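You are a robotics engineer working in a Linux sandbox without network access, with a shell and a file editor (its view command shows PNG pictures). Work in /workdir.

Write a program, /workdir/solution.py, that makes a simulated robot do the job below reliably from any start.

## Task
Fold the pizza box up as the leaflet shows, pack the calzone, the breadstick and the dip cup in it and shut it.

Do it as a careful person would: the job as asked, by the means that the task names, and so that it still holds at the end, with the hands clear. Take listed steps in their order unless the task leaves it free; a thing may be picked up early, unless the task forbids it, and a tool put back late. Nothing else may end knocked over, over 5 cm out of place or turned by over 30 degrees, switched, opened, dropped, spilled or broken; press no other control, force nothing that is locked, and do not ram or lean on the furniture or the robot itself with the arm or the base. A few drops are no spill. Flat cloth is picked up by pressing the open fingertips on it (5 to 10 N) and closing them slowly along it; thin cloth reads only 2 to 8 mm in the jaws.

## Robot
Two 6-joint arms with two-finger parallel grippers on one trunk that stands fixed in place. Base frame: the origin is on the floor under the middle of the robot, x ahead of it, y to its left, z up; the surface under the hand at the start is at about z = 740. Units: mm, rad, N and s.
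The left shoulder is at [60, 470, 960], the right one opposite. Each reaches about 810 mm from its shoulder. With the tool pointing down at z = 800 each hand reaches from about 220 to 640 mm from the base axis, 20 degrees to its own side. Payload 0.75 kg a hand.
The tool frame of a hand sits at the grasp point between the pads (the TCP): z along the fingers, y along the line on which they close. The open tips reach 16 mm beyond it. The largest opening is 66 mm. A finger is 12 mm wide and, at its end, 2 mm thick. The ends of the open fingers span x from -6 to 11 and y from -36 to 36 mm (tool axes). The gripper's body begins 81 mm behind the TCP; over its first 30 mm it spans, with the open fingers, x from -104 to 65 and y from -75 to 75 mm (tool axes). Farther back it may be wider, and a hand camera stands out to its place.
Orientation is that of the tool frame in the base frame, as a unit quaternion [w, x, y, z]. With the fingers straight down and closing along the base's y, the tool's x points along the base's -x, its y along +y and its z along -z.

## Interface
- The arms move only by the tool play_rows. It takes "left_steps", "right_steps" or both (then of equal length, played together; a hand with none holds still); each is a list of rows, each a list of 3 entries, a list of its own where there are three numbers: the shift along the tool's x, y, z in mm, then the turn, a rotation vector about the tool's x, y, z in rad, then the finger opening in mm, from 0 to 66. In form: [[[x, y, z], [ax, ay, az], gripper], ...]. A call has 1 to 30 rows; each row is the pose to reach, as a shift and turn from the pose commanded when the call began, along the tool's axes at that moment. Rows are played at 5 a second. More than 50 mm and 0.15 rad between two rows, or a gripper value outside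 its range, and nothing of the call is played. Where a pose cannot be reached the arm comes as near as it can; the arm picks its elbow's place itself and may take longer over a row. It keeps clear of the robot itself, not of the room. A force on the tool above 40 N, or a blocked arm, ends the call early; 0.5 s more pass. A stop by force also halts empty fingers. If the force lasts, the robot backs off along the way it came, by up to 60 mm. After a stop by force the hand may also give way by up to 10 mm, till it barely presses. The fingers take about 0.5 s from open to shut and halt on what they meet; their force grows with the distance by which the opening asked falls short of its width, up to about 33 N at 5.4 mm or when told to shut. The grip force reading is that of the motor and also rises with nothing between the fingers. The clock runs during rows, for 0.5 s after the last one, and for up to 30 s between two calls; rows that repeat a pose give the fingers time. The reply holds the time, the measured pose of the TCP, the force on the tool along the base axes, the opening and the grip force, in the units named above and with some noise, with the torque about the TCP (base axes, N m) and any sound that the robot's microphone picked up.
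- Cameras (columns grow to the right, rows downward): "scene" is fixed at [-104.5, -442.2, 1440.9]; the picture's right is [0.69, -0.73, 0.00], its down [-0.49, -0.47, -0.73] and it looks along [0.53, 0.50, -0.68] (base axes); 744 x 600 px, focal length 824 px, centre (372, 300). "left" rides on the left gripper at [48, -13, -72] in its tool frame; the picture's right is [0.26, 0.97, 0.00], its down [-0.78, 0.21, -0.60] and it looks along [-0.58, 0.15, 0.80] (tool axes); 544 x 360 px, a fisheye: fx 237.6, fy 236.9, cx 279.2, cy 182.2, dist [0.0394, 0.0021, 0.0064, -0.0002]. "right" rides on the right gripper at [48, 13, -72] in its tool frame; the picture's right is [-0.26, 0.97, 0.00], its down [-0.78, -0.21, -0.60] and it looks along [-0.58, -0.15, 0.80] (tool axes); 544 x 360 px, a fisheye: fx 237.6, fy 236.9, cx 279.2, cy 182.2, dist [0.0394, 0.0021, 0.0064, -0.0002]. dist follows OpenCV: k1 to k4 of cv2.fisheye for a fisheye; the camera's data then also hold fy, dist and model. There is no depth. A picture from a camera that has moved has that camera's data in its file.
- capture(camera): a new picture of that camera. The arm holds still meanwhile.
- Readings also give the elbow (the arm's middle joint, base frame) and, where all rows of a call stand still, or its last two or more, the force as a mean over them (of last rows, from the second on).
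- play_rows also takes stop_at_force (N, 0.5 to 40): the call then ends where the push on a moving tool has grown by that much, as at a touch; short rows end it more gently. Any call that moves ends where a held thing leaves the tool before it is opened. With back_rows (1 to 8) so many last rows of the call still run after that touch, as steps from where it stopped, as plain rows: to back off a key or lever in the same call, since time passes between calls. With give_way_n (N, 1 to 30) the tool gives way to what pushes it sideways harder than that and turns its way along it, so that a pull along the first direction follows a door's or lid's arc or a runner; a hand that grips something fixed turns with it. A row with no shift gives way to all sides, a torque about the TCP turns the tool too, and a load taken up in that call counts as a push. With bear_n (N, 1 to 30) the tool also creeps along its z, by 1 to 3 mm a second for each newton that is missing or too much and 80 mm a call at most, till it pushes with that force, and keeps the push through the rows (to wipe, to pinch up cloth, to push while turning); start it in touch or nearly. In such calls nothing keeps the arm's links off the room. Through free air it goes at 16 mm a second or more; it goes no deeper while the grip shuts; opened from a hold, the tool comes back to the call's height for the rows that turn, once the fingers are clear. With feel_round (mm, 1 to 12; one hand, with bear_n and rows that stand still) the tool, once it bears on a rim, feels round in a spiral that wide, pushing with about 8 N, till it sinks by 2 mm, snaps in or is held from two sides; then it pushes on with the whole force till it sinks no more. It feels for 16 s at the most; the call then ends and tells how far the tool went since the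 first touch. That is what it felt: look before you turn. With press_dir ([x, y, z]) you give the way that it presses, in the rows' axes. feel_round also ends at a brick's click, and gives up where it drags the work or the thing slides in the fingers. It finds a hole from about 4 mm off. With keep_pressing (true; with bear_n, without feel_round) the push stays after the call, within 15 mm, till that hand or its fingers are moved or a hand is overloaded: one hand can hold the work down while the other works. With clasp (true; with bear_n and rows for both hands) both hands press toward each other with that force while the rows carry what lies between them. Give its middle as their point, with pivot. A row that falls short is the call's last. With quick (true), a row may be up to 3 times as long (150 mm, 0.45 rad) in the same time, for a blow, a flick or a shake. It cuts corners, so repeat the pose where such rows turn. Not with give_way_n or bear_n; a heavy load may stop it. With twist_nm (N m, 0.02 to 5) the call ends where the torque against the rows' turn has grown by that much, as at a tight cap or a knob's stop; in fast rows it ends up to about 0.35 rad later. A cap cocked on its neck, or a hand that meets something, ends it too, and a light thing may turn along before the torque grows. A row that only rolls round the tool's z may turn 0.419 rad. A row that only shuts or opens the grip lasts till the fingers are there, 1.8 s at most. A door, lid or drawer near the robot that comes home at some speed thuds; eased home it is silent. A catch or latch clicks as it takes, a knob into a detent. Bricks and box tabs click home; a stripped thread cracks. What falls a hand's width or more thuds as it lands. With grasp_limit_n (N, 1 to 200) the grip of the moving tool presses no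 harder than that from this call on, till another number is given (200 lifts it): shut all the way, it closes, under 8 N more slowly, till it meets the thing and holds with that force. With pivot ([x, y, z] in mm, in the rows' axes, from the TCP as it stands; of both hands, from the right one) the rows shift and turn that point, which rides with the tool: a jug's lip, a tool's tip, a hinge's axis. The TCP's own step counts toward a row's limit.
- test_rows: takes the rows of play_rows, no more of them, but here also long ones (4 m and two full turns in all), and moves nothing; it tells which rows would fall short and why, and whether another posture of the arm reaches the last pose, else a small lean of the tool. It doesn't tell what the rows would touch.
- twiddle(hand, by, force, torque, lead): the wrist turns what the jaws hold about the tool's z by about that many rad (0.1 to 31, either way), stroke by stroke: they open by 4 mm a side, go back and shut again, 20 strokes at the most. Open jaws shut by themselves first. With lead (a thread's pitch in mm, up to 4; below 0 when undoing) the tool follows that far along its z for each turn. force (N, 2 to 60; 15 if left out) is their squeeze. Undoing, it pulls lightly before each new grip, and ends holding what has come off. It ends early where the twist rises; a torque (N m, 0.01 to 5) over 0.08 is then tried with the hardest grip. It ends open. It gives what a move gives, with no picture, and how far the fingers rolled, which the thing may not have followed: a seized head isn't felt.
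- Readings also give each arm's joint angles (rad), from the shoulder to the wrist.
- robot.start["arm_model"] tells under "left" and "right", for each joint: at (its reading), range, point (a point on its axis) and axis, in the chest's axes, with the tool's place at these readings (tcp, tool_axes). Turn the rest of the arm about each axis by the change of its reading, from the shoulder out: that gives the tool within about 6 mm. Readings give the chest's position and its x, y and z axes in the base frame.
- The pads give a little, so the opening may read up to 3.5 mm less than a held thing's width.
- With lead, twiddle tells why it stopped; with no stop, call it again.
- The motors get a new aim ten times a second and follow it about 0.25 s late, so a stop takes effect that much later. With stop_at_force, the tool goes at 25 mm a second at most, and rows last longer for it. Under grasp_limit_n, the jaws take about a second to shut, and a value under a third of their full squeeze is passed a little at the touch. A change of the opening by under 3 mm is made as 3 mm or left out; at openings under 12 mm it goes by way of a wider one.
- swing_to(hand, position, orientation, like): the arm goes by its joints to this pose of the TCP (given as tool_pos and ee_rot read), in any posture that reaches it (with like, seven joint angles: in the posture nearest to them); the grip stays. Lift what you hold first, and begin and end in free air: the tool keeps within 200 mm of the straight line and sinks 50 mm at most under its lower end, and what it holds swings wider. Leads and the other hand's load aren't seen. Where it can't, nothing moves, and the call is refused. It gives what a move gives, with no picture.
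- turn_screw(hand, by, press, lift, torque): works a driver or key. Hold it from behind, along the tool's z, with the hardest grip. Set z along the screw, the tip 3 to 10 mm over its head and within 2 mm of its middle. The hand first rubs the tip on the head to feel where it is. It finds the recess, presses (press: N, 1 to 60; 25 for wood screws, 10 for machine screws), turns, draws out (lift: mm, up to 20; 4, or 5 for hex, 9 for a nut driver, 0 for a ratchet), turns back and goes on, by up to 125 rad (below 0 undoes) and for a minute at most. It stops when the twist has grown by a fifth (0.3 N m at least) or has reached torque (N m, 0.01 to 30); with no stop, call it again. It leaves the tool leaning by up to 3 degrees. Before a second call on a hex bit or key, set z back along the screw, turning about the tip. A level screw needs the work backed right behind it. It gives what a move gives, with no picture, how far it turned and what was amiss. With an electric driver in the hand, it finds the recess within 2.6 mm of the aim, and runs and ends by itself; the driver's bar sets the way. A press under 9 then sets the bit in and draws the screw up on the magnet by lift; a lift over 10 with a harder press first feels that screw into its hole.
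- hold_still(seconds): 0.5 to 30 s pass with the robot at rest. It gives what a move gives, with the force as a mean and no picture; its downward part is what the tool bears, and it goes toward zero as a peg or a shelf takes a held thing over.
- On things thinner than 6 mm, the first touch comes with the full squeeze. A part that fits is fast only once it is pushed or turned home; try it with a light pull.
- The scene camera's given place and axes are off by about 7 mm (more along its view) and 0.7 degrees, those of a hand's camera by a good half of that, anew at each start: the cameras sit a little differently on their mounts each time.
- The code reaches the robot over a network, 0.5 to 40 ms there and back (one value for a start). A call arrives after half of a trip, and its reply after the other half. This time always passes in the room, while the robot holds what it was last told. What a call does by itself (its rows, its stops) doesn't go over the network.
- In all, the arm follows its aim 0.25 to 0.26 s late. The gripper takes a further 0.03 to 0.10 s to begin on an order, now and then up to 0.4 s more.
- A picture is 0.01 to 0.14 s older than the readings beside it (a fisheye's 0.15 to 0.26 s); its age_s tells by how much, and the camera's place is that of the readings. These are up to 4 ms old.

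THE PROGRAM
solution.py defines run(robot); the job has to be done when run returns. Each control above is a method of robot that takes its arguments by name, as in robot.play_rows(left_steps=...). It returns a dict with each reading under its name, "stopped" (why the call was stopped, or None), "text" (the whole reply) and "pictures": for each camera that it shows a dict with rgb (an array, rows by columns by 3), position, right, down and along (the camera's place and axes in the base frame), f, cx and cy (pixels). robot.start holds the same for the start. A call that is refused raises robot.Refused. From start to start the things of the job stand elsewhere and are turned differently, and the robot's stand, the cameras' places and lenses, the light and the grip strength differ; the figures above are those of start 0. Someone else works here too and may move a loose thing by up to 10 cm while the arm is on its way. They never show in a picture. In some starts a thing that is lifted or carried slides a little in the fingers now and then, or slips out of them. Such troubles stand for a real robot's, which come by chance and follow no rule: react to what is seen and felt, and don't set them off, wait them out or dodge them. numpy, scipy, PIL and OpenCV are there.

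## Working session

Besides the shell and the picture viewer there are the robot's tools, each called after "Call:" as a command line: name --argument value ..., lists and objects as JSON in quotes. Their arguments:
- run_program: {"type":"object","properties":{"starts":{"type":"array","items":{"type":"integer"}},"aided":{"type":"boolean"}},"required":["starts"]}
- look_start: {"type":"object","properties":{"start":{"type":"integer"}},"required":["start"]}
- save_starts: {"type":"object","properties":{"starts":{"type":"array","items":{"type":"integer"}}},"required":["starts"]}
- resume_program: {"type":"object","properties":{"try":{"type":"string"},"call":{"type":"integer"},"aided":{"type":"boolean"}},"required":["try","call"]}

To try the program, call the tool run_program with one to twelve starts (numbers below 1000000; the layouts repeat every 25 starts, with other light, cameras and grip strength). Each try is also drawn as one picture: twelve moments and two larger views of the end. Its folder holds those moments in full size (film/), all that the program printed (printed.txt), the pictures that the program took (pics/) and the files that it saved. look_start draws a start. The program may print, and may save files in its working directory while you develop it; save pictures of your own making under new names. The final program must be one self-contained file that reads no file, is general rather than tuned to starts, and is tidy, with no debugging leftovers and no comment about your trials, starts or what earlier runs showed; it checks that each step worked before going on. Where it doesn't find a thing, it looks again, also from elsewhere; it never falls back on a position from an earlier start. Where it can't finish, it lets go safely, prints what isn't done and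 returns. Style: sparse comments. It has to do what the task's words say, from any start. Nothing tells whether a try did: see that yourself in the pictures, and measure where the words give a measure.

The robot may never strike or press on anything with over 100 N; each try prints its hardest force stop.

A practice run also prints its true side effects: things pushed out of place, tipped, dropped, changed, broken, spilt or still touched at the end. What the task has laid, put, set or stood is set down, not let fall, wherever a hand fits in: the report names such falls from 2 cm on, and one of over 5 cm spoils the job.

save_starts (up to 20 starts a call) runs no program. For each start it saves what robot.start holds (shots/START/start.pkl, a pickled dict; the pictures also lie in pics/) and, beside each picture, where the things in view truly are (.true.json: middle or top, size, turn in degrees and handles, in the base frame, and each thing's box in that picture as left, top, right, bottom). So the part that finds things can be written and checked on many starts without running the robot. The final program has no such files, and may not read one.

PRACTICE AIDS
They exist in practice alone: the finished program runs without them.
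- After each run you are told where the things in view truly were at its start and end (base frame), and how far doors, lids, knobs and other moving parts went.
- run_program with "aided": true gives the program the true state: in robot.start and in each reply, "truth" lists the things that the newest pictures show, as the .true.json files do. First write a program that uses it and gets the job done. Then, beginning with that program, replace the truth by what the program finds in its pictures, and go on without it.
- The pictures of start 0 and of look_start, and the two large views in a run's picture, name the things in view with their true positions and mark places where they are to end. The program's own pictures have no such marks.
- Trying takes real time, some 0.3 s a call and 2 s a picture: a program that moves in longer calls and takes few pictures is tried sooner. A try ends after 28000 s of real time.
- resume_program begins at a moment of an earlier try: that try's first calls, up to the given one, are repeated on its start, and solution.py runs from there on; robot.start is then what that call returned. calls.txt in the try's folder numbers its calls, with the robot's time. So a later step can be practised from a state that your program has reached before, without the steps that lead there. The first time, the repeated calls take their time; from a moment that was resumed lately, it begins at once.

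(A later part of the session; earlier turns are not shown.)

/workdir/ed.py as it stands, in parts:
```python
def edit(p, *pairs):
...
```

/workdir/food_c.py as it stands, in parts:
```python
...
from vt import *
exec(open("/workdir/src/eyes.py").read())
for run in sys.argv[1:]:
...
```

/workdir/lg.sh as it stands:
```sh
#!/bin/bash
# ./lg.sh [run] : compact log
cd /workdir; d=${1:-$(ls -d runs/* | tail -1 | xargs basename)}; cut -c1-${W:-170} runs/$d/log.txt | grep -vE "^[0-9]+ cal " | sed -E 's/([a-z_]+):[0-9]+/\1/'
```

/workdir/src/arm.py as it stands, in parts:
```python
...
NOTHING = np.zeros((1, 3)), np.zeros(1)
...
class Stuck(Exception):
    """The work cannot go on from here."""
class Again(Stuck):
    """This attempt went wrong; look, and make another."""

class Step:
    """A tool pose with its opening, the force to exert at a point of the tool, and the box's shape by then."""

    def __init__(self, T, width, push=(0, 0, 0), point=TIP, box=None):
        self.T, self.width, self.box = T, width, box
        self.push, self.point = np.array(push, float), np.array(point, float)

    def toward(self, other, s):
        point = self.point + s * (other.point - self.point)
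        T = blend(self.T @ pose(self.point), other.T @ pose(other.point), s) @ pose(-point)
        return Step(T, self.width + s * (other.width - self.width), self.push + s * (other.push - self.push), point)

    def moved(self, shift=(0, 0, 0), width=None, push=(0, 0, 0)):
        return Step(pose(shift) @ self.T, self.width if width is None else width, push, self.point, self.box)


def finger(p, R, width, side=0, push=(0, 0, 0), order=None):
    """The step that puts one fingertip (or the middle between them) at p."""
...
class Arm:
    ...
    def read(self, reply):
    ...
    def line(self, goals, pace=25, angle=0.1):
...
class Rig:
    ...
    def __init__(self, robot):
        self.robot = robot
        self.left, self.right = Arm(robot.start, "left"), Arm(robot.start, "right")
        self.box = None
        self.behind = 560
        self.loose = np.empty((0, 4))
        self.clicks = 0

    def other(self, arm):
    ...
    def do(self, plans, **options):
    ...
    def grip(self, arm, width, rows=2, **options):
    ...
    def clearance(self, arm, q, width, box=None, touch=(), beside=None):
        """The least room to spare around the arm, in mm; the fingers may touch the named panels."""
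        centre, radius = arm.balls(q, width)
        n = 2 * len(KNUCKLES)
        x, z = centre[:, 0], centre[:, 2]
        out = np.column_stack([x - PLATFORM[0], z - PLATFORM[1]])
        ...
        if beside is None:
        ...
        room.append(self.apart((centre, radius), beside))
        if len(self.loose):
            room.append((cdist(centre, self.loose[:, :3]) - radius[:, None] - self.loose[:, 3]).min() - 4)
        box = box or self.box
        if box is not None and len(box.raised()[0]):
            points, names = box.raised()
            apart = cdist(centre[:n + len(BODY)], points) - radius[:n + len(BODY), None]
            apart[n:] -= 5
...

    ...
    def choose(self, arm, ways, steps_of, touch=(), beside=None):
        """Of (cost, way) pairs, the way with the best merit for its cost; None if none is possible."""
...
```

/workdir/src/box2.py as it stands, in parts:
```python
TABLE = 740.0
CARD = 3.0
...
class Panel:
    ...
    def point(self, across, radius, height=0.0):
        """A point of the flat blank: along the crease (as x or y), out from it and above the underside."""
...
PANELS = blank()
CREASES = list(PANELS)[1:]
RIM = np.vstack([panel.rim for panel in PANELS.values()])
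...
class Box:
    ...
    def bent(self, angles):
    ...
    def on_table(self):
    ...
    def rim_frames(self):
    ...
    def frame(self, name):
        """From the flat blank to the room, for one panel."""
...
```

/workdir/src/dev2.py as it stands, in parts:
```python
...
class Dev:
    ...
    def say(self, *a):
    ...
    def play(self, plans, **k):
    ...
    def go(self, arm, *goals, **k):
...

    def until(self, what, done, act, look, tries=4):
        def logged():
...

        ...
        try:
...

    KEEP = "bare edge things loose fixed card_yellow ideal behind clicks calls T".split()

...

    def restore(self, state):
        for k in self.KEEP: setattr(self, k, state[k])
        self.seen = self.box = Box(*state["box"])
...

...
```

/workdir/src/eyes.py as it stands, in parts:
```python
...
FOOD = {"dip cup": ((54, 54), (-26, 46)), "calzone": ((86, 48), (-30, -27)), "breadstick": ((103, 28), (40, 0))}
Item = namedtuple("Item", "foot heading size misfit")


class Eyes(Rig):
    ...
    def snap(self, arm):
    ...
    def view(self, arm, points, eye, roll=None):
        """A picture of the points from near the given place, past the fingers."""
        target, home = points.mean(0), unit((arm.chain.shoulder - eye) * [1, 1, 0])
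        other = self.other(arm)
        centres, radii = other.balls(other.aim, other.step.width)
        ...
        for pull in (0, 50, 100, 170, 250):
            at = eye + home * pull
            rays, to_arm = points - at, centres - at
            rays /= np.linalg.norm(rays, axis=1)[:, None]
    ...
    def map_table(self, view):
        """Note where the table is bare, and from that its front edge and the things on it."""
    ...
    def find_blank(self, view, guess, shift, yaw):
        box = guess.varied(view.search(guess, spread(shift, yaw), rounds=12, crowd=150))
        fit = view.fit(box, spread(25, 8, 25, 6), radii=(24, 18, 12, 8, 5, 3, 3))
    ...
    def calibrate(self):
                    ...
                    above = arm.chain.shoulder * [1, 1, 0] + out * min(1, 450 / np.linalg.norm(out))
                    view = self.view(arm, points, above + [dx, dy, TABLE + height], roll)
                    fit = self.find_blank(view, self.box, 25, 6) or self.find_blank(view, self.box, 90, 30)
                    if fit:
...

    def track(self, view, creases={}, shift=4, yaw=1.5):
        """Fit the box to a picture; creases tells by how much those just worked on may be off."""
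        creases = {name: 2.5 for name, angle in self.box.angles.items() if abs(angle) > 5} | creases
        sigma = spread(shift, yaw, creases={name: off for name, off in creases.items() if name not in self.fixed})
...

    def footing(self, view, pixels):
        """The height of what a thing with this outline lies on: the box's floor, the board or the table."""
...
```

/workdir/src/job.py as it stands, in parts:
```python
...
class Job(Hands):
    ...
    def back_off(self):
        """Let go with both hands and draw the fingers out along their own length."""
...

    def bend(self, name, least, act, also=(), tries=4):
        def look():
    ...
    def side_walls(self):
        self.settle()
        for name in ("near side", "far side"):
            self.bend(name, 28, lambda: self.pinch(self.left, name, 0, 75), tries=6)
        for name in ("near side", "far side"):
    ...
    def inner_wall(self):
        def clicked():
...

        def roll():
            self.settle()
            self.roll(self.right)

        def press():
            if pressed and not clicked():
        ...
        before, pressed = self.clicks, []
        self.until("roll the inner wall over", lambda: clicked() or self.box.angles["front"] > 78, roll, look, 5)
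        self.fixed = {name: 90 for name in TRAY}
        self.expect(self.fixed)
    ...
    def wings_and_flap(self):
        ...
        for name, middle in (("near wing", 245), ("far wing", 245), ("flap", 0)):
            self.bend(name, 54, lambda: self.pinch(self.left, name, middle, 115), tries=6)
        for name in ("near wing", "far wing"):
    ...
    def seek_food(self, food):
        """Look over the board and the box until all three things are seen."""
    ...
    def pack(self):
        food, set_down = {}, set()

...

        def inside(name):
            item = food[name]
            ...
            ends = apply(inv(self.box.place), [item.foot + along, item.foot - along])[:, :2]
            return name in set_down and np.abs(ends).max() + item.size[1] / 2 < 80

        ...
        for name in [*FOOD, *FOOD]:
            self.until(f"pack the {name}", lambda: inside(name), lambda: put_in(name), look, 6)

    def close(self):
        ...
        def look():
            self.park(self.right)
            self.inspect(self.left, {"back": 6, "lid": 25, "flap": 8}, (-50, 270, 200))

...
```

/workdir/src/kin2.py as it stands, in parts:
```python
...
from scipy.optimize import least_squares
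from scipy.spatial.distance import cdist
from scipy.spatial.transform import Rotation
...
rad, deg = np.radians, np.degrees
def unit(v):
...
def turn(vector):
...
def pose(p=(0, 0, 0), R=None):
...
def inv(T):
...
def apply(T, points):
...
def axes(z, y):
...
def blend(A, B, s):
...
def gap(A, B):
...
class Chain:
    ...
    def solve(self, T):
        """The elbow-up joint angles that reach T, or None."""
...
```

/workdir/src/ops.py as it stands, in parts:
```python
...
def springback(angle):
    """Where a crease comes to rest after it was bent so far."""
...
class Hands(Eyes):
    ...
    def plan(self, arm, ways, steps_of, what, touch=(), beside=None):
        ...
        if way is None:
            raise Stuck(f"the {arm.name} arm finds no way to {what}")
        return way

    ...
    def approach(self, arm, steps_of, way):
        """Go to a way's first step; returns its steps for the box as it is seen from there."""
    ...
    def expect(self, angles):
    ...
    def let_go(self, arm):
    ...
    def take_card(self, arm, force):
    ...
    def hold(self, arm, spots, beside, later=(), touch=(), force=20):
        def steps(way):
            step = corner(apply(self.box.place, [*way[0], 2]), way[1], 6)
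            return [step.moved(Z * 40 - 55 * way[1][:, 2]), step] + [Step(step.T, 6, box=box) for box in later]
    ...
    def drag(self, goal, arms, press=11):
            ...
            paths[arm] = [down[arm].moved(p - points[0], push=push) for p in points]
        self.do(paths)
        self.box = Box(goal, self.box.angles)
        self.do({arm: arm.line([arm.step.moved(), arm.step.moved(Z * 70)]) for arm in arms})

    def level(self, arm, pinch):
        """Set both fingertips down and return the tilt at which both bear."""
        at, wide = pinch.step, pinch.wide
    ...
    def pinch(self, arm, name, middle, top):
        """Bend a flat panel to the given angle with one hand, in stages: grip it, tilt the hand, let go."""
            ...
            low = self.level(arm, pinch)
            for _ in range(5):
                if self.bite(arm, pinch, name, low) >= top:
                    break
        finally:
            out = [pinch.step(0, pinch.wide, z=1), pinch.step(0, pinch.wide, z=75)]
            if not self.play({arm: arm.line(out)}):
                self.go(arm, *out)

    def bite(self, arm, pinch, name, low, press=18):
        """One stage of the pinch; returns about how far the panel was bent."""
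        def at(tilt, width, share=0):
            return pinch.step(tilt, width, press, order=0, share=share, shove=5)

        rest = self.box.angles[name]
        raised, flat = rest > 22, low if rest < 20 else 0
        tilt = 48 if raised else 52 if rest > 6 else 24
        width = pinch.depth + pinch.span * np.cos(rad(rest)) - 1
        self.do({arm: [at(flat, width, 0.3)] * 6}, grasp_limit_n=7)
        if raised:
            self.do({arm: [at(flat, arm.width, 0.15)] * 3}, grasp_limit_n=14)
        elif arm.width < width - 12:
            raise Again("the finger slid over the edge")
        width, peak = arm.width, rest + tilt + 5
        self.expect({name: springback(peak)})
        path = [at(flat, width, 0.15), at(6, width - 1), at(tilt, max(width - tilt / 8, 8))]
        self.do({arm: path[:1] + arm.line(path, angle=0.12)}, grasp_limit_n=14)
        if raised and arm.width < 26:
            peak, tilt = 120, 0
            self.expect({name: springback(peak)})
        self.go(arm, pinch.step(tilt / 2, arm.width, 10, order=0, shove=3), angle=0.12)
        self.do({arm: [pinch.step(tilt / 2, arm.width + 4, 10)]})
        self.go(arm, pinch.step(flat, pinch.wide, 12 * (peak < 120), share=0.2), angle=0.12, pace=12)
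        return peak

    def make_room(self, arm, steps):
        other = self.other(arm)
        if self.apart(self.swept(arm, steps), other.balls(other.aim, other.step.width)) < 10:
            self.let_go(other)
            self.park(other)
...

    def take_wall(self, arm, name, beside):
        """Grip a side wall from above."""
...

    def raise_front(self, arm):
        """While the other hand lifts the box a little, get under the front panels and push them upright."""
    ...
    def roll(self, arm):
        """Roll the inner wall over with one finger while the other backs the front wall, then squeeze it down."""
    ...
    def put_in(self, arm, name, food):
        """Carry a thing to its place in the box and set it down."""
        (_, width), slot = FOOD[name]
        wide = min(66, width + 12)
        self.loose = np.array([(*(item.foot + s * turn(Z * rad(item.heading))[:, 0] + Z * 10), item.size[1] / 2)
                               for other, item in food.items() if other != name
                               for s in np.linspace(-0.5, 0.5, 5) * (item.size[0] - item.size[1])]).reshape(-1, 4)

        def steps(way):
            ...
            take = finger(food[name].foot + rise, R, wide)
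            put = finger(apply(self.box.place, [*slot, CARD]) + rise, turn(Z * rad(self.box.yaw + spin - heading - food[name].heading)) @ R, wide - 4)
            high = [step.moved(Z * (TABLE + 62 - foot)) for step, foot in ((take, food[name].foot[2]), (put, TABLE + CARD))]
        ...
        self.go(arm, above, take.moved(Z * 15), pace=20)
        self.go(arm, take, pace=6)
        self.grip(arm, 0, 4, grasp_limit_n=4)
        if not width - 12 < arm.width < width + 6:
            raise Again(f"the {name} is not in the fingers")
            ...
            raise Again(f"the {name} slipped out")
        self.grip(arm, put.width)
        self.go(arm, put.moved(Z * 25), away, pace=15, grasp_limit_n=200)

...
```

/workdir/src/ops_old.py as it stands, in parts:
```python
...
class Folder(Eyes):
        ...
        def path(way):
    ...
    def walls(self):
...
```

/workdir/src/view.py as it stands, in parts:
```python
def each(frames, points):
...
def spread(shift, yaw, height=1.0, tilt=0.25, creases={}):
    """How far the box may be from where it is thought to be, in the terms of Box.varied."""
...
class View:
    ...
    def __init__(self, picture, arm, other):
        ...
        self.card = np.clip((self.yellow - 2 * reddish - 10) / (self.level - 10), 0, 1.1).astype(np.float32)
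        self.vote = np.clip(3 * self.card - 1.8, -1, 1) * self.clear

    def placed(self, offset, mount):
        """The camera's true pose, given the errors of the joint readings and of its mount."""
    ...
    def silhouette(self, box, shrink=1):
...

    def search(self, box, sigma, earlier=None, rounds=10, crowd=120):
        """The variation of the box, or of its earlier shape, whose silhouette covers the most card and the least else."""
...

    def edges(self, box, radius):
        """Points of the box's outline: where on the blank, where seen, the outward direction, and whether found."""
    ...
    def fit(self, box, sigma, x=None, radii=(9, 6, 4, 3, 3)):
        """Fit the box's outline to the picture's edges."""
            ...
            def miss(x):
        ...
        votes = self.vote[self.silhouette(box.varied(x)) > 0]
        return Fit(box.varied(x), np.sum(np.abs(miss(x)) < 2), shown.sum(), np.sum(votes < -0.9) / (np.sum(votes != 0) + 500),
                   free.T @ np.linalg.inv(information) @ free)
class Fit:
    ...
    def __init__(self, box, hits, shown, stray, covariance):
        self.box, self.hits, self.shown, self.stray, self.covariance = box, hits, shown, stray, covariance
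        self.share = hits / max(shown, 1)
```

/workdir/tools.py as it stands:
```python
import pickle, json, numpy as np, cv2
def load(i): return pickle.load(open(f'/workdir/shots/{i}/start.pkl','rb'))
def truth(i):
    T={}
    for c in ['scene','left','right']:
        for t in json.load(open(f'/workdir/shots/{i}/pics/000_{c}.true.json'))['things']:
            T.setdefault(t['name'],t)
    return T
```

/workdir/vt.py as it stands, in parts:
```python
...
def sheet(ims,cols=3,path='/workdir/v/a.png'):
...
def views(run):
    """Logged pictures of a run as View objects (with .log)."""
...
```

```bash
cd /workdir && W=170 ./lg.sh 080_start1 | sed -n '/far side call 83/,$p' | awk '/^==/||/^!!/||/STOP/||/@=/||/bite/' | cut -c1-150 | head -50
```

```text
== fold the far side call 83 t 228
  91 bite L e[-1,1,0] F[13,-4,14] w58.1/8 @=403,207,5
  92 bite L e[-12,-1,-5] F[-4,2,20] w27.7/0 @=401,207,5 fs=1
  93 bite L e[-8,-1,-2] F[-8,6,17] w1.2/0 @=405,206,5
  94 bite L e[3,0,0] F[8,-6,11] w3.5/0 @=404,206,5
  95 bite L e[-8,-1,0] F[-18,8,21] w64.0/0 @=394,208,4
  96 bite L e[-4,-1,0] F[4,1,17] w51.5/8 @=395,207,4
  97 bite L e[-11,-2,-14] F[5,-2,10] w5.5/0 @=395,208,4 fs=4
  98 bite L e[-2,0,-2] F[-2,3,15] w0.0/9 @=396,208,4
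  99 bite L e[0,0,0] F[2,-1,11] w3.1/0 @=395,208,4
  100 bite L e[-7,-3,0] F[-15,6,20] w64.4/0 @=386,208,4 fs=3
  101 bite L e[-9,-3,0] F[0,1,18] w46.4/8 @=385,205,6 fs=1
  102 bite L e[-7,-3,0] F[8,-3,17] w46.4/15 
  103 bite L e[-13,-4,-13] F[1,-1,10] w0.4/0 @=391,206,5 fs=2
  104 bite L e[-2,-3,0] F[-3,3,12] w0.0/22 @=388,206,6 fs=0
  105 bite L e[-5,-3,0] F[-7,2,13] w3.5/0 
  106 bite L e[0,0,1] F[-10,5,4] w65.9/0 @=444,198,13 fs=3
== fold the far side call 109 t 286
!! Stuck the left arm finds no way to lift the far side
== drag to [385. 215.] call 113
  119 drag R e[9,-4,3] F[12,3,10] w7.0/3 L e[0,-1,1] F[6,-4,14] w7.4/0 @=409,209,7
  120 drag R e[0,0,0] F[6,9,-6] w5.9/0 L e[0,0,-1] F[4,1,-5] w7.4/0 @=408,209,7
== drag to [385. 215.] call 123
  130 drag R e[6,-2,3] F[12,5,10] w5.9/0 L e[0,0,1] F[7,-4,14] w6.2/0 @=399,212,5
== drag to [385. 215.] call 134
  141 drag R e[6,-2,3] F[13,7,9] w6.2/1 L e[0,1,1] F[-10,-4,21] w6.2/0 @=397,212,4
== drag to [385. 215.] call 145
  152 drag R e[5,-2,3] F[13,6,9] w6.2/1 L e[1,0,1] F[-6,-5,21] w7.4/0 @=396,212,4
== drag to [385. 215.] call 156
  163 drag R e[6,-2,3] F[12,5,8] w6.2/1 L e[1,1,1] F[-6,-6,20] w7.4/1 @=396,213,3
  164 drag R e[1,-2,-1] F[4,4,-5] w5.9/0 L e[-1,1,-1] F[5,1,-6] w7.4/0 @=395,213,3
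== drag to [385. 215.] call 167
  174 drag R e[4,-1,3] F[13,6,9] w5.9/0 L e[2,0,1] F[-8,-4,17] w6.2/1 @=393,213,2
== drag to [385. 215.] call 178
  185 drag R e[3,-1,3] F[12,6,9] w5.9/0 L e[0,0,1] F[8,3,15] w5.9/0 @=387,212,1
```

```bash
cd /workdir && for s in 15 14; do W=200 ./lg.sh 080_start$s | sed -n '/^###### 7/,/pack the breadstick/p' | sed -E 's/; the commanded.*//' | cut -c1-130 | head -44; done
```

```text
###### 7 packing the food call 443
  445 let_go R e[-1,2,2] F[7,11,-5] w6.0/0 ba=35
447 food dip d=[4.5, 5.2, 0.0] h=64 m0.00 cal d=[6.3, 1.6, 1.0] h=-0 m0.06 bre d=[4.6, 3.8, 0.0] h=1 m0.03
== pack the dip cup call 447 t 1332
450 food dip d=[3.3, 3.6, 0.0] h=-17 m0.04 bre d=[6.4, 11.8, 0.0] h=3 m0.12
  451 put_in R e[-3,-1,0] F[-8,-3,4] w66.0/0 
  452 put_in R e[-1,0,1] F[-6,-3,3] w66.0/0 
  453 put_in R e[0,1,1] F[-8,-3,3] w49.9/5 dip=[546,-159,763,-99,0]
  454 put_in R e[0,0,0] F[-4,-6,3] w49.9/5 dip=[369,143,768,-72,0]
  455 put_in R e[0,0,1] F[-6,-9,4] w49.9/5 dip=[369,143,757,-72,0]
  456 put_in R e[-1,1,1] F[-6,-10,3] w61.9/0 dip=[369,143,756,-72,0]
  457 put_in R e[1,0,1] F[10,15,-4] w61.9/0 
460 food dip d=[0.1, 3.4, 0.0] h=-14 m0.02 cal d=[1.3, 7.9, 1.0] h=-1 m0.03
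462 food bre d=[3.6, 4.9, 0.0] h=1 m0.03 cal d=[5.2, 2.5, 1.0] h=-1 m0.06
== pack the calzone call 462 t 1363
464 food bre d=[3.0, 5.2, 0.0] h=-0 m0.08 cal d=[2.2, 0.1, 1.0] h=-0 m0.06
  465 put_in R e[0,-3,0] F[-6,-6,3] w60.0/0 
  466 put_in R e[0,-1,-1] F[-1,-1,3] w60.0/0 
  467 put_in R e[-1,0,-1] F[-3,-2,4] w42.7/3 cal=[401,-90,760,-104,2]
  STOP put_in stopped in row 3 (right hand): the held thing left the tool
  470 put_in R e[-1,0,1] F[-7,-6,0] w0.0/9 cal=[397,-91,760,-105,1]
!! Again a move was cut short
  471 back_off R e[1,-1,0] F[0,-1,-4] w13.9/0 
  472 back_off R e[-1,-1,0] F[0,0,-6] w13.9/0 
475 food dip d=[0.5, 4.2, 0.0] h=-18 m0.03 cal d=[1.9, 8.4, 1.0] h=-2 m0.02
477 food bre d=[4.4, 4.8, 0.0] h=1 m0.02 cal d=[6.1, 1.9, 1.0] h=-1 m0.06
== pack the calzone call 477 t 1387
479 food bre d=[3.1, 5.3, 0.0] h=0 m0.10 cal d=[2.6, 0.2, 1.0] h=-1 m0.06
  480 put_in R e[-1,0,-1] F[-6,-7,3] w60.0/0 
  481 put_in R e[-1,2,2] F[1,2,3] w60.0/0 
  482 put_in R e[-1,2,0] F[-3,-2,6] w42.2/3 cal=[396,-91,759,-105,2]
  STOP put_in stopped in row 4 (right hand): the held thing left the tool
  485 put_in R e[0,0,0] F[3,3,-2] w0.0/0 cal=[392,-94,760,-105,1]
!! Again a move was cut short
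  486 back_off R e[1,-1,0] F[3,3,0] w13.9/0 
  487 back_off R e[0,-1,0] F[-1,0,-6] w13.9/0 
489 food dip d=[0.3, 4.3, 0.0] h=-21 m0.04 cal d=[1.5, 9.0, 1.0] h=-1 m0.04
491 food bre d=[4.3, 5.1, 0.0] h=1 m0.02 cal d=[6.1, 3.2, 1.0] h=-1 m0.06
== pack the calzone call 491 t 1410
493 food bre d=[3.8, 7.3, 0.0] h=2 m0.09 cal d=[2.0, 1.8, 1.0] h=-0 m0.05
  494 put_in R e[0,0,0] F[-6,-5,2] w59.8/0 
  495 put_in R e[1,1,2] F[1,1,3] w59.8/0 
  496 put_in R e[0,2,0] F[-1,0,3] w42.7/2 cal=[392,-93,759,-104,2]
  STOP put_in stopped in row 4 (right hand): the held thing left the tool
###### 7 packing the food call 429
  431 let_go R e[-1,1,1] F[10,12,-4] w6.8/0 @=379,89,3 ba=35
433 food dip d=[4.9, -2.0, 0.0] h=49 m0.02 cal d=[4.5, -3.8, 0.0] h=-3 m0.03 bre d=[4.8, -2.2, 0.0] h=-0 m0.03
== pack the dip cup call 433 t 1297
435 food dip d=[3.9, -4.4, 0.0] h=-88 m0.04 cal d=[524.2, 178.8, 0.0] h=-46 m0.16
  436 put_in R e[-1,-1,0] F[-17,-6,2] w65.6/0 li=10
  437 put_in R e[0,-1,2] F[-12,-4,3] w65.6/0 
  438 put_in R e[2,1,2] F[-15,-5,3] w51.0/4 dip=[709,-272,763,-85,0]
  440 put_in R e[-2,0,-1] F[-8,-13,3] w51.0/4 dip=[348,131,763,-16,1]
  441 put_in R e[-1,2,3] F[-8,-15,6] w50.7/4 dip=[350,133,756,-16,0]
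  442 put_in R e[-1,2,2] F[-8,-12,4] w61.9/0 
  443 put_in R e[0,0,-1] F[8,14,-5] w61.9/0 
446 food dip d=[6.8, -0.5, 0.0] h=-82 m0.02
448 food cal d=[1.9, -2.3, 0.0] h=-1 m0.03 bre d=[2.5, -0.5, 0.0] h=0 m0.07
== pack the calzone call 448 t 1330
451 food cal d=[5.0, -4.6, 0.0] h=-1 m0.05
  452 put_in R e[1,0,1] F[3,0,5] w59.8/0 
  453 put_in R e[1,0,1] F[2,-1,4] w59.8/0 
  454 put_in R e[1,0,0] F[0,0,5] w41.5/6 cal=[543,-256,760,-86,1]
  STOP put_in stopped in row 4 (right hand): the held thing left the tool
  457 put_in R e[1,1,0] F[9,3,0] w0.0/20 cal=[542,-257,761,-85,0]
!! Again a move was cut short
  458 back_off R e[0,0,0] F[-6,-2,2] w13.9/0 
  459 back_off R e[-1,-1,-1] F[0,0,-5] w13.9/0 
462 food dip d=[7.5, 0.6, 0.0] h=-78 m0.07
464 food cal d=[3.7, -2.4, 0.0] h=-1 m0.05
466 food cal d=[5.5, -4.4, 0.0] h=-8 m0.07 bre d=[5.2, -1.3, 0.0] h=0 m0.03
== pack the calzone call 466 t 1360
469 food cal d=[5.7, -5.0, 0.0] h=-1 m0.07
  470 put_in R e[1,-1,0] F[2,1,3] w59.8/0 
  471 put_in R e[0,-1,0] F[3,1,4] w59.8/0 
  472 put_in R e[-1,0,-4] F[1,0,3] w42.2/5 cal=[542,-257,760,-85,2]
  473 put_in R e[-5,-1,-2] F[-4,-5,2] w42.2/6 cal=[347,60,766,-86,2]
  474 put_in R e[-5,-1,-3] F[-9,-14,4] w42.2/5 cal=[347,59,753,-86,2]
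  475 put_in R e[-5,-1,-3] F[-8,-13,3] w56.1/0 @=381,89,3 cal=[348,60,754,-86,0] dip=[351,134,756,-16,0]
  476 put_in R e[-2,0,-2] F[1,0,-6] w56.4/0 
479 food dip d=[7.8, 0.0, 0.0] h=-86 m0.02 cal d=[7.7, 2.5, 0.0] h=1 m0.07
481 food bre d=[4.8, -1.7, 0.0] h=0 m0.04
== pack the breadstick call 481 t 1394
```

```bash
cd /workdir && for s in 4 15 22; do W=200 ./lg.sh 080_start$s | sed -n '/pack the calzone/,/^###### 8/p' | grep -E "put_in|^==|!!" | sed -E 's/; the commanded.*//' | cut -c1-100 | tail -19; done; python3 - <<'E'
import sys; sys.path.insert(0,'/workdir')
from vt import *
vs=[v for v in views('080_start15') if v.log['call'] in (464,462)]
ims=[cv2.resize(v.lens['rgb'],None,fx=1.4,fy=1.4) for v in vs]
sheet(ims,2)
print(vs[0].log['T']['calzone'])
E
```

```text
== pack the calzone call 465 t 1354
  468 put_in R e[0,0,1] F[1,0,3] w60.1/0 
  469 put_in R e[0,0,0] F[1,-1,1] w60.1/0 
  470 put_in R e[-1,1,-1] F[-1,-1,3] w38.7/8 cal=[510,-183,761,-95,3]
  471 put_in R e[0,-1,1] F[0,2,2] w39.3/5 cal=[353,75,770,-89,2]
  472 put_in R e[-1,-3,-3] F[-6,-10,4] w39.3/5 cal=[352,73,755,-89,2]
  473 put_in R e[-1,-1,-2] F[-6,-8,2] w56.2/0 cal=[352,73,754,-89,0]
  474 put_in R e[-1,-1,0] F[8,12,-4] w56.2/0 
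== pack the breadstick call 478 t 1380
  481 put_in R e[0,1,0] F[-8,-3,4] w40.0/0 
  482 put_in R e[1,2,2] F[-4,-1,3] w40.0/0 
  483 put_in R e[0,3,1] F[-7,-2,3] w27.2/4 bre=[594,-203,760,-110,0]
  484 put_in R e[-3,0,-1] F[-8,-11,3] w27.2/4 bre=[421,97,766,-92,1]
  485 put_in R e[-1,1,1] F[-8,-11,5] w27.2/4 bre=[423,98,756,-92,0]
  486 put_in R e[0,3,2] F[-6,-8,4] w36.1/0 bre=[423,100,753,-91,0]
  487 put_in R e[0,0,-1] F[9,13,-4] w36.1/0 
  STOP put_in stopped in row 4 (right hand): the held thing left the tool
  499 put_in R e[0,0,0] F[0,0,0] w0.0/10 cal=[389,-95,760,-105,1]
!! Again a move was cut short
== pack the calzone call 506 t 1434
  509 put_in R e[0,-1,0] F[-6,-6,3] w59.8/0 
  510 put_in R e[1,1,1] F[2,1,3] w59.8/0 
  511 put_in R e[-1,-1,-2] F[-2,-3,3] w42.2/3 
  512 put_in R e[-2,-1,0] F[2,2,3] w42.2/3 cal=[364,67,768,-87,1]
  513 put_in R e[-4,-3,-3] F[-8,-12,4] w42.2/3 cal=[363,65,753,-87,1]
  514 put_in R e[-4,0,-3] F[-6,-9,4] w56.2/0 @=391,92,0 cal=[364,66,753,-87,1] dip=[370,144,756,-72,
  515 put_in R e[-1,0,-1] F[9,14,-4] w56.2/0 
== pack the breadstick call 519 t 1460
  522 put_in R e[-1,-1,-1] F[-5,-4,4] w40.1/0 li=10
  523 put_in R e[0,0,0] F[-5,-4,5] w40.1/0 
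  524 put_in R e[2,1,2] F[-1,-2,3] w27.4/5 bre=[473,-133,760,-115,0]
  525 put_in R e[1,-1,0] F[-9,-11,4] w27.4/5 bre=[436,95,764,-89,0]
  526 put_in R e[1,0,1] F[-10,-12,5] w27.4/6 bre=[436,96,753,-89,0]
  527 put_in R e[0,2,1] F[-6,-5,4] w36.2/0 @=392,92,0 cal=[365,66,753,-86,1] bre=[437,96,753,-89,0] 
  528 put_in R e[-1,2,0] F[11,12,-5] w36.2/0 
== pack the breadstick call 476 t 1396
!! Stuck the right arm finds no way to pack the breadstick
== drag to [434.  51.] call 480
!! Stuck the right arm finds no way to slide the box
== drag to [434.  51.] call 480
!! Stuck the left arm finds no way to slide the box
== drag to [435.  49.] call 480
!! Stuck the right arm finds no way to slide the box
== drag to [436.  48.] call 480
!! Stuck the right arm finds no way to slide the box
== drag to [434.  51.] call 483
== pack the breadstick call 499 t 1449
  502 put_in R e[-1,2,1] F[-13,-5,3] w40.0/0 
  503 put_in R e[1,2,2] F[-6,-2,3] w40.0/0 
  504 put_in R e[1,3,1] F[-14,-5,4] w26.6/4 bre=[619,-189,760,-90,0]
  505 put_in R e[-1,-1,1] F[-1,-2,3] w26.6/4 bre=[469,43,766,-89,1]
  506 put_in R e[0,0,0] F[-10,-12,4] w26.6/4 bre=[469,44,753,-89,1]
  507 put_in R e[0,-1,0] F[-5,-5,0] w36.4/0 bre=[469,44,753,-89,0]
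  508 put_in R e[0,0,0] F[13,14,-3] w36.4/0 
{'name': 'calzone', 'centre': [401.0, -90.0, 760.0], 'size': [86.0, 48.0, 21.0], 'yaw': -105.0, 'tilt': 1, 'foot_top_z': [749.0, 771.0]}
```

View /workdir/v/a.png

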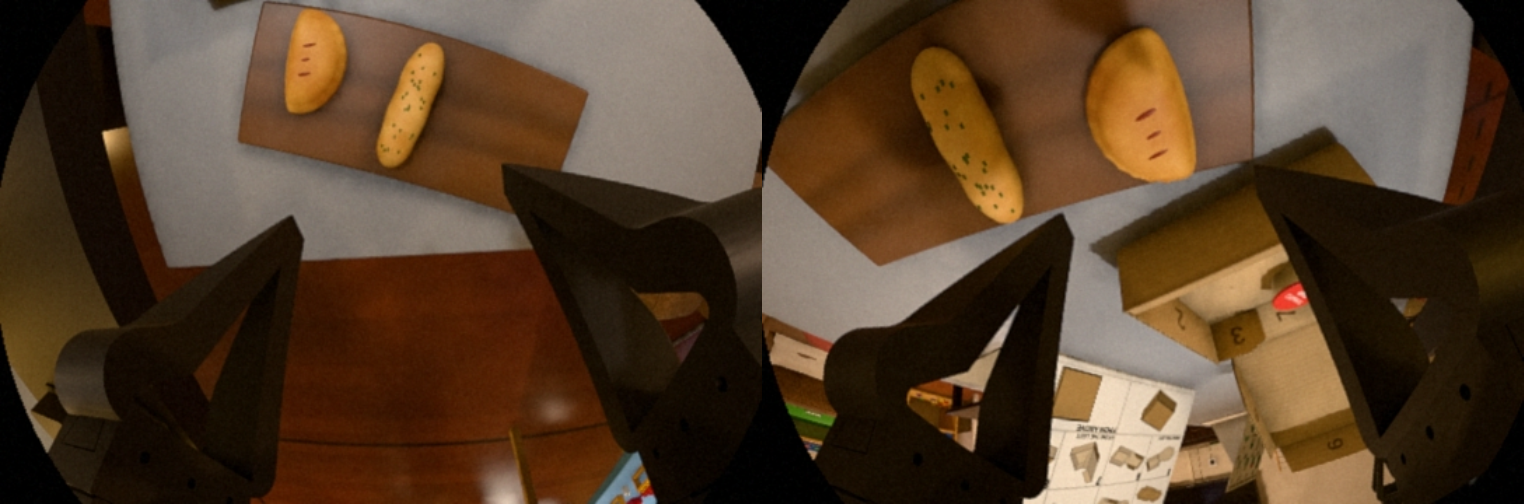

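```bash
cd /workdir && cat ed.py && cat > /tmp/e.py <<'E'
from ed import edit
edit('src/view.py',
('''        self.vote = np.clip(3 * self.card - 1.8, -1, 1) * self.clear
''','''        self.vote = np.clip(3 * self.card - 1.8, -1, 1) * self.clear
        self.coarse = cv2.resize(self.vote, np.array(self.vote.shape[::-1]) // 2, interpolation=cv2.INTER_AREA)
'''),
(('    def search(self, box, sigma','    def edges(self'),''),
(('        return Fit(box.varied(x), np.sum(np.abs(miss(x)) < 2)','        self.share = hits / max(shown, 1)'),
'''        return Fit(box, x, np.sum(np.abs(miss(x)) < 2), shown.sum(), np.sum(votes < -0.9) / (np.sum(votes != 0) + 500),
                   free.T @ np.linalg.inv(information) @ free)


class Fit:
    """A fitted box, the outline points that agree among those in view, and the part of it that shows no card."""

    def __init__(self, box, x, hits, shown, stray, covariance=None):
        self.box, self.x, self.hits, self.shown, self.stray, self.covariance = box.varied(x), x, hits, shown, stray, covariance
'''))
s=open('src/view.py').read().rstrip()+'''


def search(views, box, sigma, earlier=None, rounds=10, crowd=120):
    """The variation of the box, or of its earlier shape, whose silhouettes cover the most card and the least else."""
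    def score(x):
        varied = box.varied(x)
        return sum(np.sum(view.coarse * view.silhouette(varied, 2)) for view in views) - 2 * np.sum((x[free] / sigma[free]) ** 2)

    random, free = np.random.default_rng(0), sigma > 3
    undone = np.r_[np.zeros(6), [(earlier or box).angles[name] - box.angles[name] for name in CREASES]] * free
    best, width = np.outer([0, 0.5, 1], undone), sigma * free
    for _ in range(rounds):
        tries = np.vstack([best, best[random.integers(len(best), size=crowd)] + width * random.normal(size=(crowd, len(sigma)))])
        best = np.array(sorted(tries, key=score, reverse=True)[:8])
        width = 0.4 * width + 0.4 * best.std(0)
    return best[0]


def merged(box, fits, sigma):
    """The mean of several pictures' fits, each weighted by what it can tell."""
    free, x = sigma > 0, np.zeros(len(sigma))
    doubt = np.diag(spread(2, 0.5, 1.5, 0.3, dict.fromkeys(CREASES, 1.5)) ** 2)
    weights = [np.linalg.inv((fit.covariance + doubt)[np.ix_(free, free)]) for fit in fits]
    x[free] = np.linalg.solve(sum(weights), sum(weight @ fit.x[free] for weight, fit in zip(weights, fits)))
    return Fit(box, x, sum(fit.hits for fit in fits), sum(fit.shown for fit in fits), max(fit.stray for fit in fits))
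'''
open('src/view.py','w').write(s)
E
python3 - <<'E'
import sys; sys.path.insert(0,'/workdir')
import os; os.chdir('/workdir')
exec(open('/tmp/e.py').read())
E
sed -n 60,70p src/view.py; sed -n 104,128p src/view.py
```

```text
def edit(p, *pairs):
    s=open(p).read()
    for a,b in pairs:
        if isinstance(a,tuple):
            i=s.index(a[0]); j=s.index(a[1],i) if a[1] else len(s); s=s[:i]+b+s[j:]
        else:
            assert a in s,(p,a); s=s.replace(a,b)
    open(p,'w').write(s)
            edges = [np.column_stack([x, side * (self.arm.width / 2 + y), 16 - s])
                     for x in (-6 - 0.4 * s, 11 + 0.24 * s) for y in (0.05 * s - 2, 5 + 0.5 * s)]
            outline = self.project(apply(self.arm.at, np.vstack(edges)))
            cv2.fillConvexPoly(mask, cv2.convexHull(outline.astype(np.int32)), 0)
        centres, radii = other.balls(other.q + other.offset, other.width)
        sizes = 1.15 * self.lens["f"] * (radii + 4) / np.linalg.norm(centres - self.camera[:3, 3], axis=1)
        for pixel, size in zip(self.project(centres).astype(int).tolist(), sizes):
            cv2.circle(mask, pixel, int(size), 0, -1)
        return mask

    def silhouette(self, box, shrink=1):
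        x = np.zeros(len(sigma)) if x is None else x
        free = np.diag(sigma)[sigma > 0]
        for radius in radii:
            flat, seen, normal, shown, found = self.edges(box.varied(x), radius)

            def miss(x):
                return np.sum((self.project(each(box.varied(x).rim_frames(), flat)) - seen) * normal, 1)[found]

            for _ in range(2):
                error = miss(x)
                J = np.array([(miss(x + 1e-3 * d) - error) * 1e3 for d in free])
                weight = (radius / 3) ** -2 / (1 + (error * 3 / radius) ** 2) ** 2
                information = J * weight @ J.T + np.eye(len(free))
                x = x - np.linalg.solve(information, J * weight @ error + x[sigma > 0] / sigma[sigma > 0]) @ free
        votes = self.vote[self.silhouette(box.varied(x)) > 0]
        return Fit(box, x, np.sum(np.abs(miss(x)) < 2), shown.sum(), np.sum(votes < -0.9) / (np.sum(votes != 0) + 500),
                   free.T @ np.linalg.inv(information) @ free)


class Fit:
    """A fitted box, the outline points that agree among those in view, and the part of it that shows no card."""

    def __init__(self, box, x, hits, shown, stray, covariance=None):
        self.box, self.x, self.hits, self.shown, self.stray, self.covariance = box.varied(x), x, hits, shown, stray, covariance
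        self.share = hits / max(shown, 1)
```

```bash
cd /workdir && cat > /tmp/e.py <<'E'
from ed import edit
edit('src/eyes.py',
('''        target, home = points.mean(0), unit((arm.chain.shoulder - eye) * [1, 1, 0])
''','''        target, home = points.mean(0), np.array([380, 0.5 * arm.chain.shoulder[1], max(eye[2], 980)]) - eye
'''),
('''            at = eye + home * pull
''','''            at = eye + home * pull / max(np.linalg.norm(home), 250)
'''),
('view.search(guess, spread(shift, yaw), rounds=12, crowd=150)','search([view], guess, spread(shift, yaw), rounds=12, crowd=150)'),
('''                    view = self.view(arm, points, above + [dx, dy, TABLE + height], roll)
''','''                    above[0] = max(above[0], 350)
                    view = self.view(arm, points, above + [dx, dy, TABLE + height], roll)
'''),
(('    def track(self','    def footing('),'''    def track(self, views, creases={}, shift=4, yaw=1.5):
        """Fit the box to pictures; creases tells by how much those just worked on may be off."""
        creases = {name: 2.5 for name, angle in self.box.angles.items() if abs(angle) > 5} | creases
        sigma = spread(shift, yaw, creases={name: off for name, off in creases.items() if name not in self.fixed})
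        x = search(views, self.box, sigma, self.seen, crowd=110 + 2 * shift) if sigma.max() > 5 else None
        return merged(self.box, [view.fit(self.box, sigma, x) for view in views], sigma)

    def glance(self, arm):
        """Check the box's place from where the hand is."""
        fit = self.track([self.snap(arm)])
        if fit.share < 0.7 and fit.shown > 15 or fit.stray > 0.18:
            self.inspect(arm)
        elif fit.hits > 25:
            self.box = Box(fit.box.on_table().place, self.box.angles)

    def inspect(self, arm, creases={}, aside=0):
        """Look at the box, at the named creases from two sides, and from elsewhere if that leaves doubt."""
        names = [name for name in creases if creases[name] > 10]
        points = np.vstack([apply(self.box.frame(name), PANELS[name].rim[::2]) for name in names or ["base"]])
        points = np.vstack([points, apply(self.box.place, PANELS["base"].rim[::8])])
        _, y, z = apply(inv(self.box.place), points).mean(0) * [0, 0.8, 1] + [0, aside, 270 - aside / 2.5]
        views, fits, count = [], [], 2 if names else 1
        for eye, enough in (((-110, y, z), 0.88), ((90, y - 20, z + 10), 0.85), ((-90, y + 70, z + 90), 0.8),
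                            ((80, y - 90, z + 110), 0.75), ((-40, y - 40, z + 140), 0.7)):
            views.append(self.view(arm, points, apply(self.box.place, eye)))
            if len(views) < count:
                continue
            for shift in (8, 60 if len(views) == count else 120):
                fit = self.track(views[-count:], creases, shift, 1 + shift / 3)
                if fit.hits > 35 * count and fit.stray < 0.18:
                    fits.append((fit, views[-1]))
                fit, source = max(fits, key=lambda found: found[0].share, default=(None, None))
                if fit and fit.share > enough:
                    self.seen = self.box = fit.box.on_table()
                    self.map_table(source)
                    return
        raise Stuck("the box is not recognised")

'''))
edit('src/arm.py',
('''class Step:''','''class NoWay(Stuck):
    """A piece of work is out of reach; possible() tells whether it still is with the box elsewhere."""

    def __init__(self, text, possible):
        super().__init__(text)
        self.possible = possible


class Step:'''),
('''        self.loose = np.empty((0, 4))
''','''        self.loose, self.packed = np.empty((0, 4)), {}
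'''),
('''        if len(self.loose):
            room.append((cdist(centre, self.loose[:, :3]) - radius[:, None] - self.loose[:, 3]).min() - 4)
        box = box or self.box
''','''        box = box or self.box
        for balls in [self.loose] + [np.c_[apply(box.place, balls[:, :3]), balls[:, 3]] for balls in self.packed.values()]:
            room.append((cdist(centre, balls[:, :3]) - radius[:, None] - balls[:, 3]).min(initial=99) - 4)
'''))
edit('src/ops.py',
('''            raise Stuck(f"the {arm.name} arm finds no way to {what}")
''','''            raise NoWay(f"the {arm.name} arm finds no way to {what}", lambda: self.choose(arm, ways, steps_of, touch, beside) is not None)
'''),
('''        self.do(paths)
        self.box = Box(goal, self.box.angles)
''','''        self.do(paths)
        for _ in range(2):
            lag = {arm: (paths[arm][-1].T - arm.at)[:3, 3] * [1, 1, 0] for arm in arms}
            self.do({arm: [arm.step.moved(lag[arm], push=arm.step.push)] * 2 for arm in arms})
        self.box = Box(goal, self.box.angles)
'''),
(('''            for _ in range(5):
                if self.bite(''','    def make_room('),'''            for _ in range(5):
                if self.bite(arm, pinch, name, low, top) >= top:
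                    break
        finally:
            lifted = Step(pose(Z * 9) @ arm.at, min(66, arm.width + 5))
            out = [lifted, pinch.step(0, pinch.wide, z=12), pinch.step(0, pinch.wide, z=75)]
            if not self.play({arm: [Step(arm.at, lifted.width)] + arm.line(out)[1:]}):
                self.go(arm, *out[1:])

    def bite(self, arm, pinch, name, low, top):
        """One stage of the pinch; returns about how far the panel was bent."""
        def at(tilt, width, share=0):
            return pinch.step(tilt, width, np.interp(tilt, [25, 50], [18, 13]), order=0, share=share, shove=5)

        rest = self.box.angles[name]
        raised, flat = rest > 22, low if rest < 20 else 0
        expected = pinch.depth + pinch.span * np.cos(rad(rest)) - 1
        self.do({arm: [at(flat, expected, 0.3)] * 6}, grasp_limit_n=7)
        edge = arm.width
        if raised:
            self.do({arm: [at(flat, edge, 0.15)] * 3}, grasp_limit_n=14)
        elif edge < expected - 15:
            raise Again("the finger slid over the edge")
        by_faces = arm.width < max(edge - 7, 24)
        tilt = top - 67 if by_faces else 50 if rest > 6 else 24
        width, peak = arm.width, top if by_faces else rest + tilt + 5
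        self.expect({name: springback(peak)})
        path = [at(flat, width, 0.15), at(6, width - 1), at(tilt, max(width - tilt / 8, 8))]
        self.do({arm: path[:1] + arm.line(path, angle=0.12)}, grasp_limit_n=14)
        if not by_faces and arm.width < width - 14:
            raise Again("the finger slid off the edge")
        self.go(arm, pinch.step(0 if by_faces else tilt / 2, arm.width, 8, order=0, shove=3), angle=0.12)
        if peak < top:
            self.do({arm: [pinch.step(tilt / 2, arm.width + 4, 10)]})
            self.go(arm, pinch.step(flat, pinch.wide, 12, share=0.2), angle=0.12, pace=12)
        return peak

'''),
(('    def take_wall(self','    def raise_front('),'''    def take_wall(self, arm, name, beside, later=()):
        """Grip a side wall from above."""
        def steps(way):
            across, lean, sign = way
            spot = apply(self.box.frame(name), PANELS[name].point(across, 26, CARD / 2))
            step = finger(spot, self.box.place[:3, :3] @ turn(-X * rad(lean)) @ axes(-Z, sign * X), 24)
            there = [Step(place @ inv(self.box.place) @ step.T, 24, box=Box(place, self.box.angles)) for place in later]
            return [step.moved(Z * 60), step, *there, *[step.moved(Z * 60) for step in there]]

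        ways = [(abs(across + 10) / 100 + abs(lean) / 100, (across, lean, sign))
                for across in (-10, 10, -35, 35) for lean in (0, 15, 30, 42, -15, -30) for sign in (1, -1)]
        self.let_go(arm)
        way = self.plan(arm, ways, steps, f"grip the {name}", [name], beside)
        if beside is NOTHING:
            self.make_room(arm, steps(way))
        self.go(arm, *self.approach(arm, steps, way)[:2], pace=15)
        self.take_card(arm, 25)

    def carry(self, goal, arm, name):
        """Slide the box to a place by one of its standing walls."""
        self.let_go(self.other(arm))
        self.take_wall(arm, name, NOTHING, [goal])
        start, held = self.box.place, arm.step
        self.go(arm, *[Step(blend(start, goal, s) @ inv(start) @ held.T, 0) for s in np.linspace(0, 1, 5)], pace=9, angle=0.05)
        self.box, free = Box(goal, self.box.angles), arm.step.moved(width=24)
        self.do({arm: [free] * 2 + arm.line([free, free.moved(Z * 60)])[1:]})

'''),
(('''        (_, width), slot = FOOD[name]''','''        def steps(way):
            heading, spin'''),'''        (_, width), slot = FOOD[name]
        wide = min(66, width + 18)
        self.packed.pop(name, None)
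        self.loose = np.vstack([np.empty((0, 4))] + [item.balls() for other, item in food.items() if other != name])

'''),
('''@ R, wide - 4)''','''@ R, width + 8)'''),
('''        self.go(arm, take, pace=6)
        self.grip(arm, 0, 4, grasp_limit_n=4)
''','''        self.go(arm, take.moved(-Z * 7), pace=6)
        take = take.moved(Z * (arm.at[2, 3] + 1 - take.T[2, 3]))
        self.go(arm, take)
        self.go(arm, take.moved(Z * np.clip(take.T[2, 3] - arm.at[2, 3], -2, 2)))
        self.grip(arm, 0, 4, grasp_limit_n=4)
'''),
('''        self.grip(arm, put.width)
''','''        food[name] = food[name]._replace(foot=apply(self.box.place, [*slot, CARD]), heading=self.box.yaw + 90)
        self.packed[name] = Item(np.array([*slot, CARD]), 90, food[name].size, 0).balls()
        self.grip(arm, put.width)
'''))
edit('src/eyes.py',
('''Item = namedtuple("Item", "foot heading size misfit")

''','''

class Item(namedtuple("Item", "foot heading size misfit")):
    def balls(self):
        """Spheres that cover the thing, as rows of centre and radius."""
        along = turn(Z * rad(self.heading))[:, 0] * (self.size[0] - self.size[1])
        return np.array([(*(self.foot + s * along + Z * 10), self.size[1] / 2) for s in np.linspace(-0.5, 0.5, 5)])

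'''))
edit('src/kin2.py',('from scipy.spatial.distance','from scipy.spatial import cKDTree\nfrom scipy.spatial.distance'))
edit('src/job.py',
(('    def until(self','    def bend(self'),'''    def until(self, what, done, act, look, tries=5):
        ideal = self.ideal
        for _ in range(tries):
            if done():
                break
            try:
                self.settle(30)
                act()
            except Stuck as trouble:
                self.back_off()
                if isinstance(trouble, NoWay):
                    self.make_way(trouble.possible)
            look()
        self.ideal = ideal
        if not done():
            raise Stuck(f"could not {what}")

    def places(self):
        """Where the box would stand on the table and clear of other things, the nearest to the ideal place first."""
        points = apply(inv(self.box.place), each(self.box.rim_frames(), RIM))
        points = points[points[:, 2] < 40, :2][::2]
        if self.box.angles["front"] + self.box.angles["top"] < 20:
            points = np.vstack([points, [(-30, -212), (0, -212)]])
        ideal = np.array([max(self.ideal[0], self.edge + 98), self.ideal[1]])
        spots = ideal + np.mgrid[-80:41:10, -60:121:5].reshape(2, -1).T
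        spots = spots[spots[:, 0] >= max(self.edge + 98, 290)]
        room = cKDTree(self.things[:, :2]).query(spots[:, None] + points, distance_upper_bound=14)[0].min(1)
        spots = spots[room >= min(14, room.max())]
        return [pose([*spot, TABLE]) for spot in sorted(spots, key=lambda spot: np.linalg.norm(spot - ideal))]

    def make_way(self, possible):
        """Slide the box to a place at which a piece of work is within reach."""
        box, tried = self.box, []
        for place in self.places():
            if len(tried) < 30 and all(gap(place, other)[0] > 15 for other in tried):
                tried.append(place)
                self.box = Box(place, box.angles)
                found, self.box = possible(), box
                if found:
                    self.ideal = place[:2, 3]
                    return self.settle(5)

    def settle(self, tolerance=12):
        """Bring the box to its work place."""
        L, R = self.left, self.right
        for passes in range(7):
            goal = self.places()[0]
            shift, angle = gap(self.box.place, goal)
            if shift < tolerance + 2 * passes and deg(angle) < 0.3 * (tolerance + 2 * passes) or self.box.angles["lid"] > 45:
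                return
            goals = [blend(self.box.place, goal, share) for share in (1, 0.5, 0.25)]
            drags = [(self.drag, place, (R, L)) for place in goals]
            drags.insert(1 if shift > tolerance else 3, (self.drag, pose(goal[:3, 3], self.box.place[:3, :3]), (L,)))
            carries = [(self.carry, place, arm, name) for place in goals for arm in (L, R)
                       for name in ("near side", "far side") if self.box.angles[name] > 80]
            for move, *how in carries + drags:
                try:
                    move(*how)
                except NoWay:
                    continue
                except Stuck:
                    self.back_off()
                break
            self.inspect(L)

'''),
('lambda: self.pinch(self.left, name, 0, 75), tries=6','lambda: self.pinch(self.left, name, 0, 82), tries=10'),
('lambda: self.pinch(self.left, name, middle, 115), tries=6','lambda: self.pinch(self.left, name, middle, 115), tries=10'),
('also=(), tries=4','also=(), tries=5'),
('''        def roll():
            self.settle()
            self.roll(self.right)

''',''),
('''                roll()
''','''                self.roll(self.right)
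'''),
('''        self.until("roll the inner wall over", lambda: clicked() or self.box.angles["front"] > 78, roll, look, 5)
''','''        self.settle()
        self.until("roll the inner wall over", lambda: clicked() or self.box.angles["front"] > 78, lambda: self.roll(self.right), look, 6)
'''),
(('''        food, set_down = {}, set()''','''        def inside('''),'''        food = {}

        def look():
            food.update(self.seek_food(food))

'''),
('return name in set_down and','return name in self.packed and'),
('lambda: put_in(name), look, 6)','lambda: self.put_in(self.right, name, food), look, 8)'),
('(-50, 270, 200))','220)'))
edit('src/dev2.py',
('''    def track(self, view, creases={}, shift=4, yaw=1.5):
        fit = super().track(view, creases, shift, yaw)
''','''    def track(self, views, creases={}, shift=4, yaw=1.5):
        fit, view = super().track(views, creases, shift, yaw), views[-1]
'''),
('what, done, act, look, tries=4','what, done, act, look, tries=5'),
('''    KEEP = "bare edge things loose''','''    def carry(self, goal, *a):
        self.say("== carry to", goal[:2, 3].round(), a[0].name, a[1], "call", self.calls)
        try:
            super().carry(goal, *a)
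        except Stuck as e:
            self.say("!!", type(e).__name__, e)
            raise

    KEEP = "packed bare edge things loose'''),
('setattr(self, k, state[k])','setattr(self, k, state.get(k, {}))'))
E
python3 - <<'E'
import sys; sys.path.insert(0,'/workdir')
import os; os.chdir('/workdir')
exec(open('/tmp/e.py').read())
E
./mk.sh && grep -n "Item" src/*2.py src/eyes.py src/ops.py src/job.py
```

```text
src/eyes.py:9:class Item(namedtuple("Item", "foot heading size misfit")):
src/eyes.py:189:                        found[name] = Item(np.r_[middle, level], deg(heading), np.array(size), misfit)
src/ops.py:531:        self.packed[name] = Item(np.array([*slot, CARD]), 90, food[name].size, 0).balls()
```

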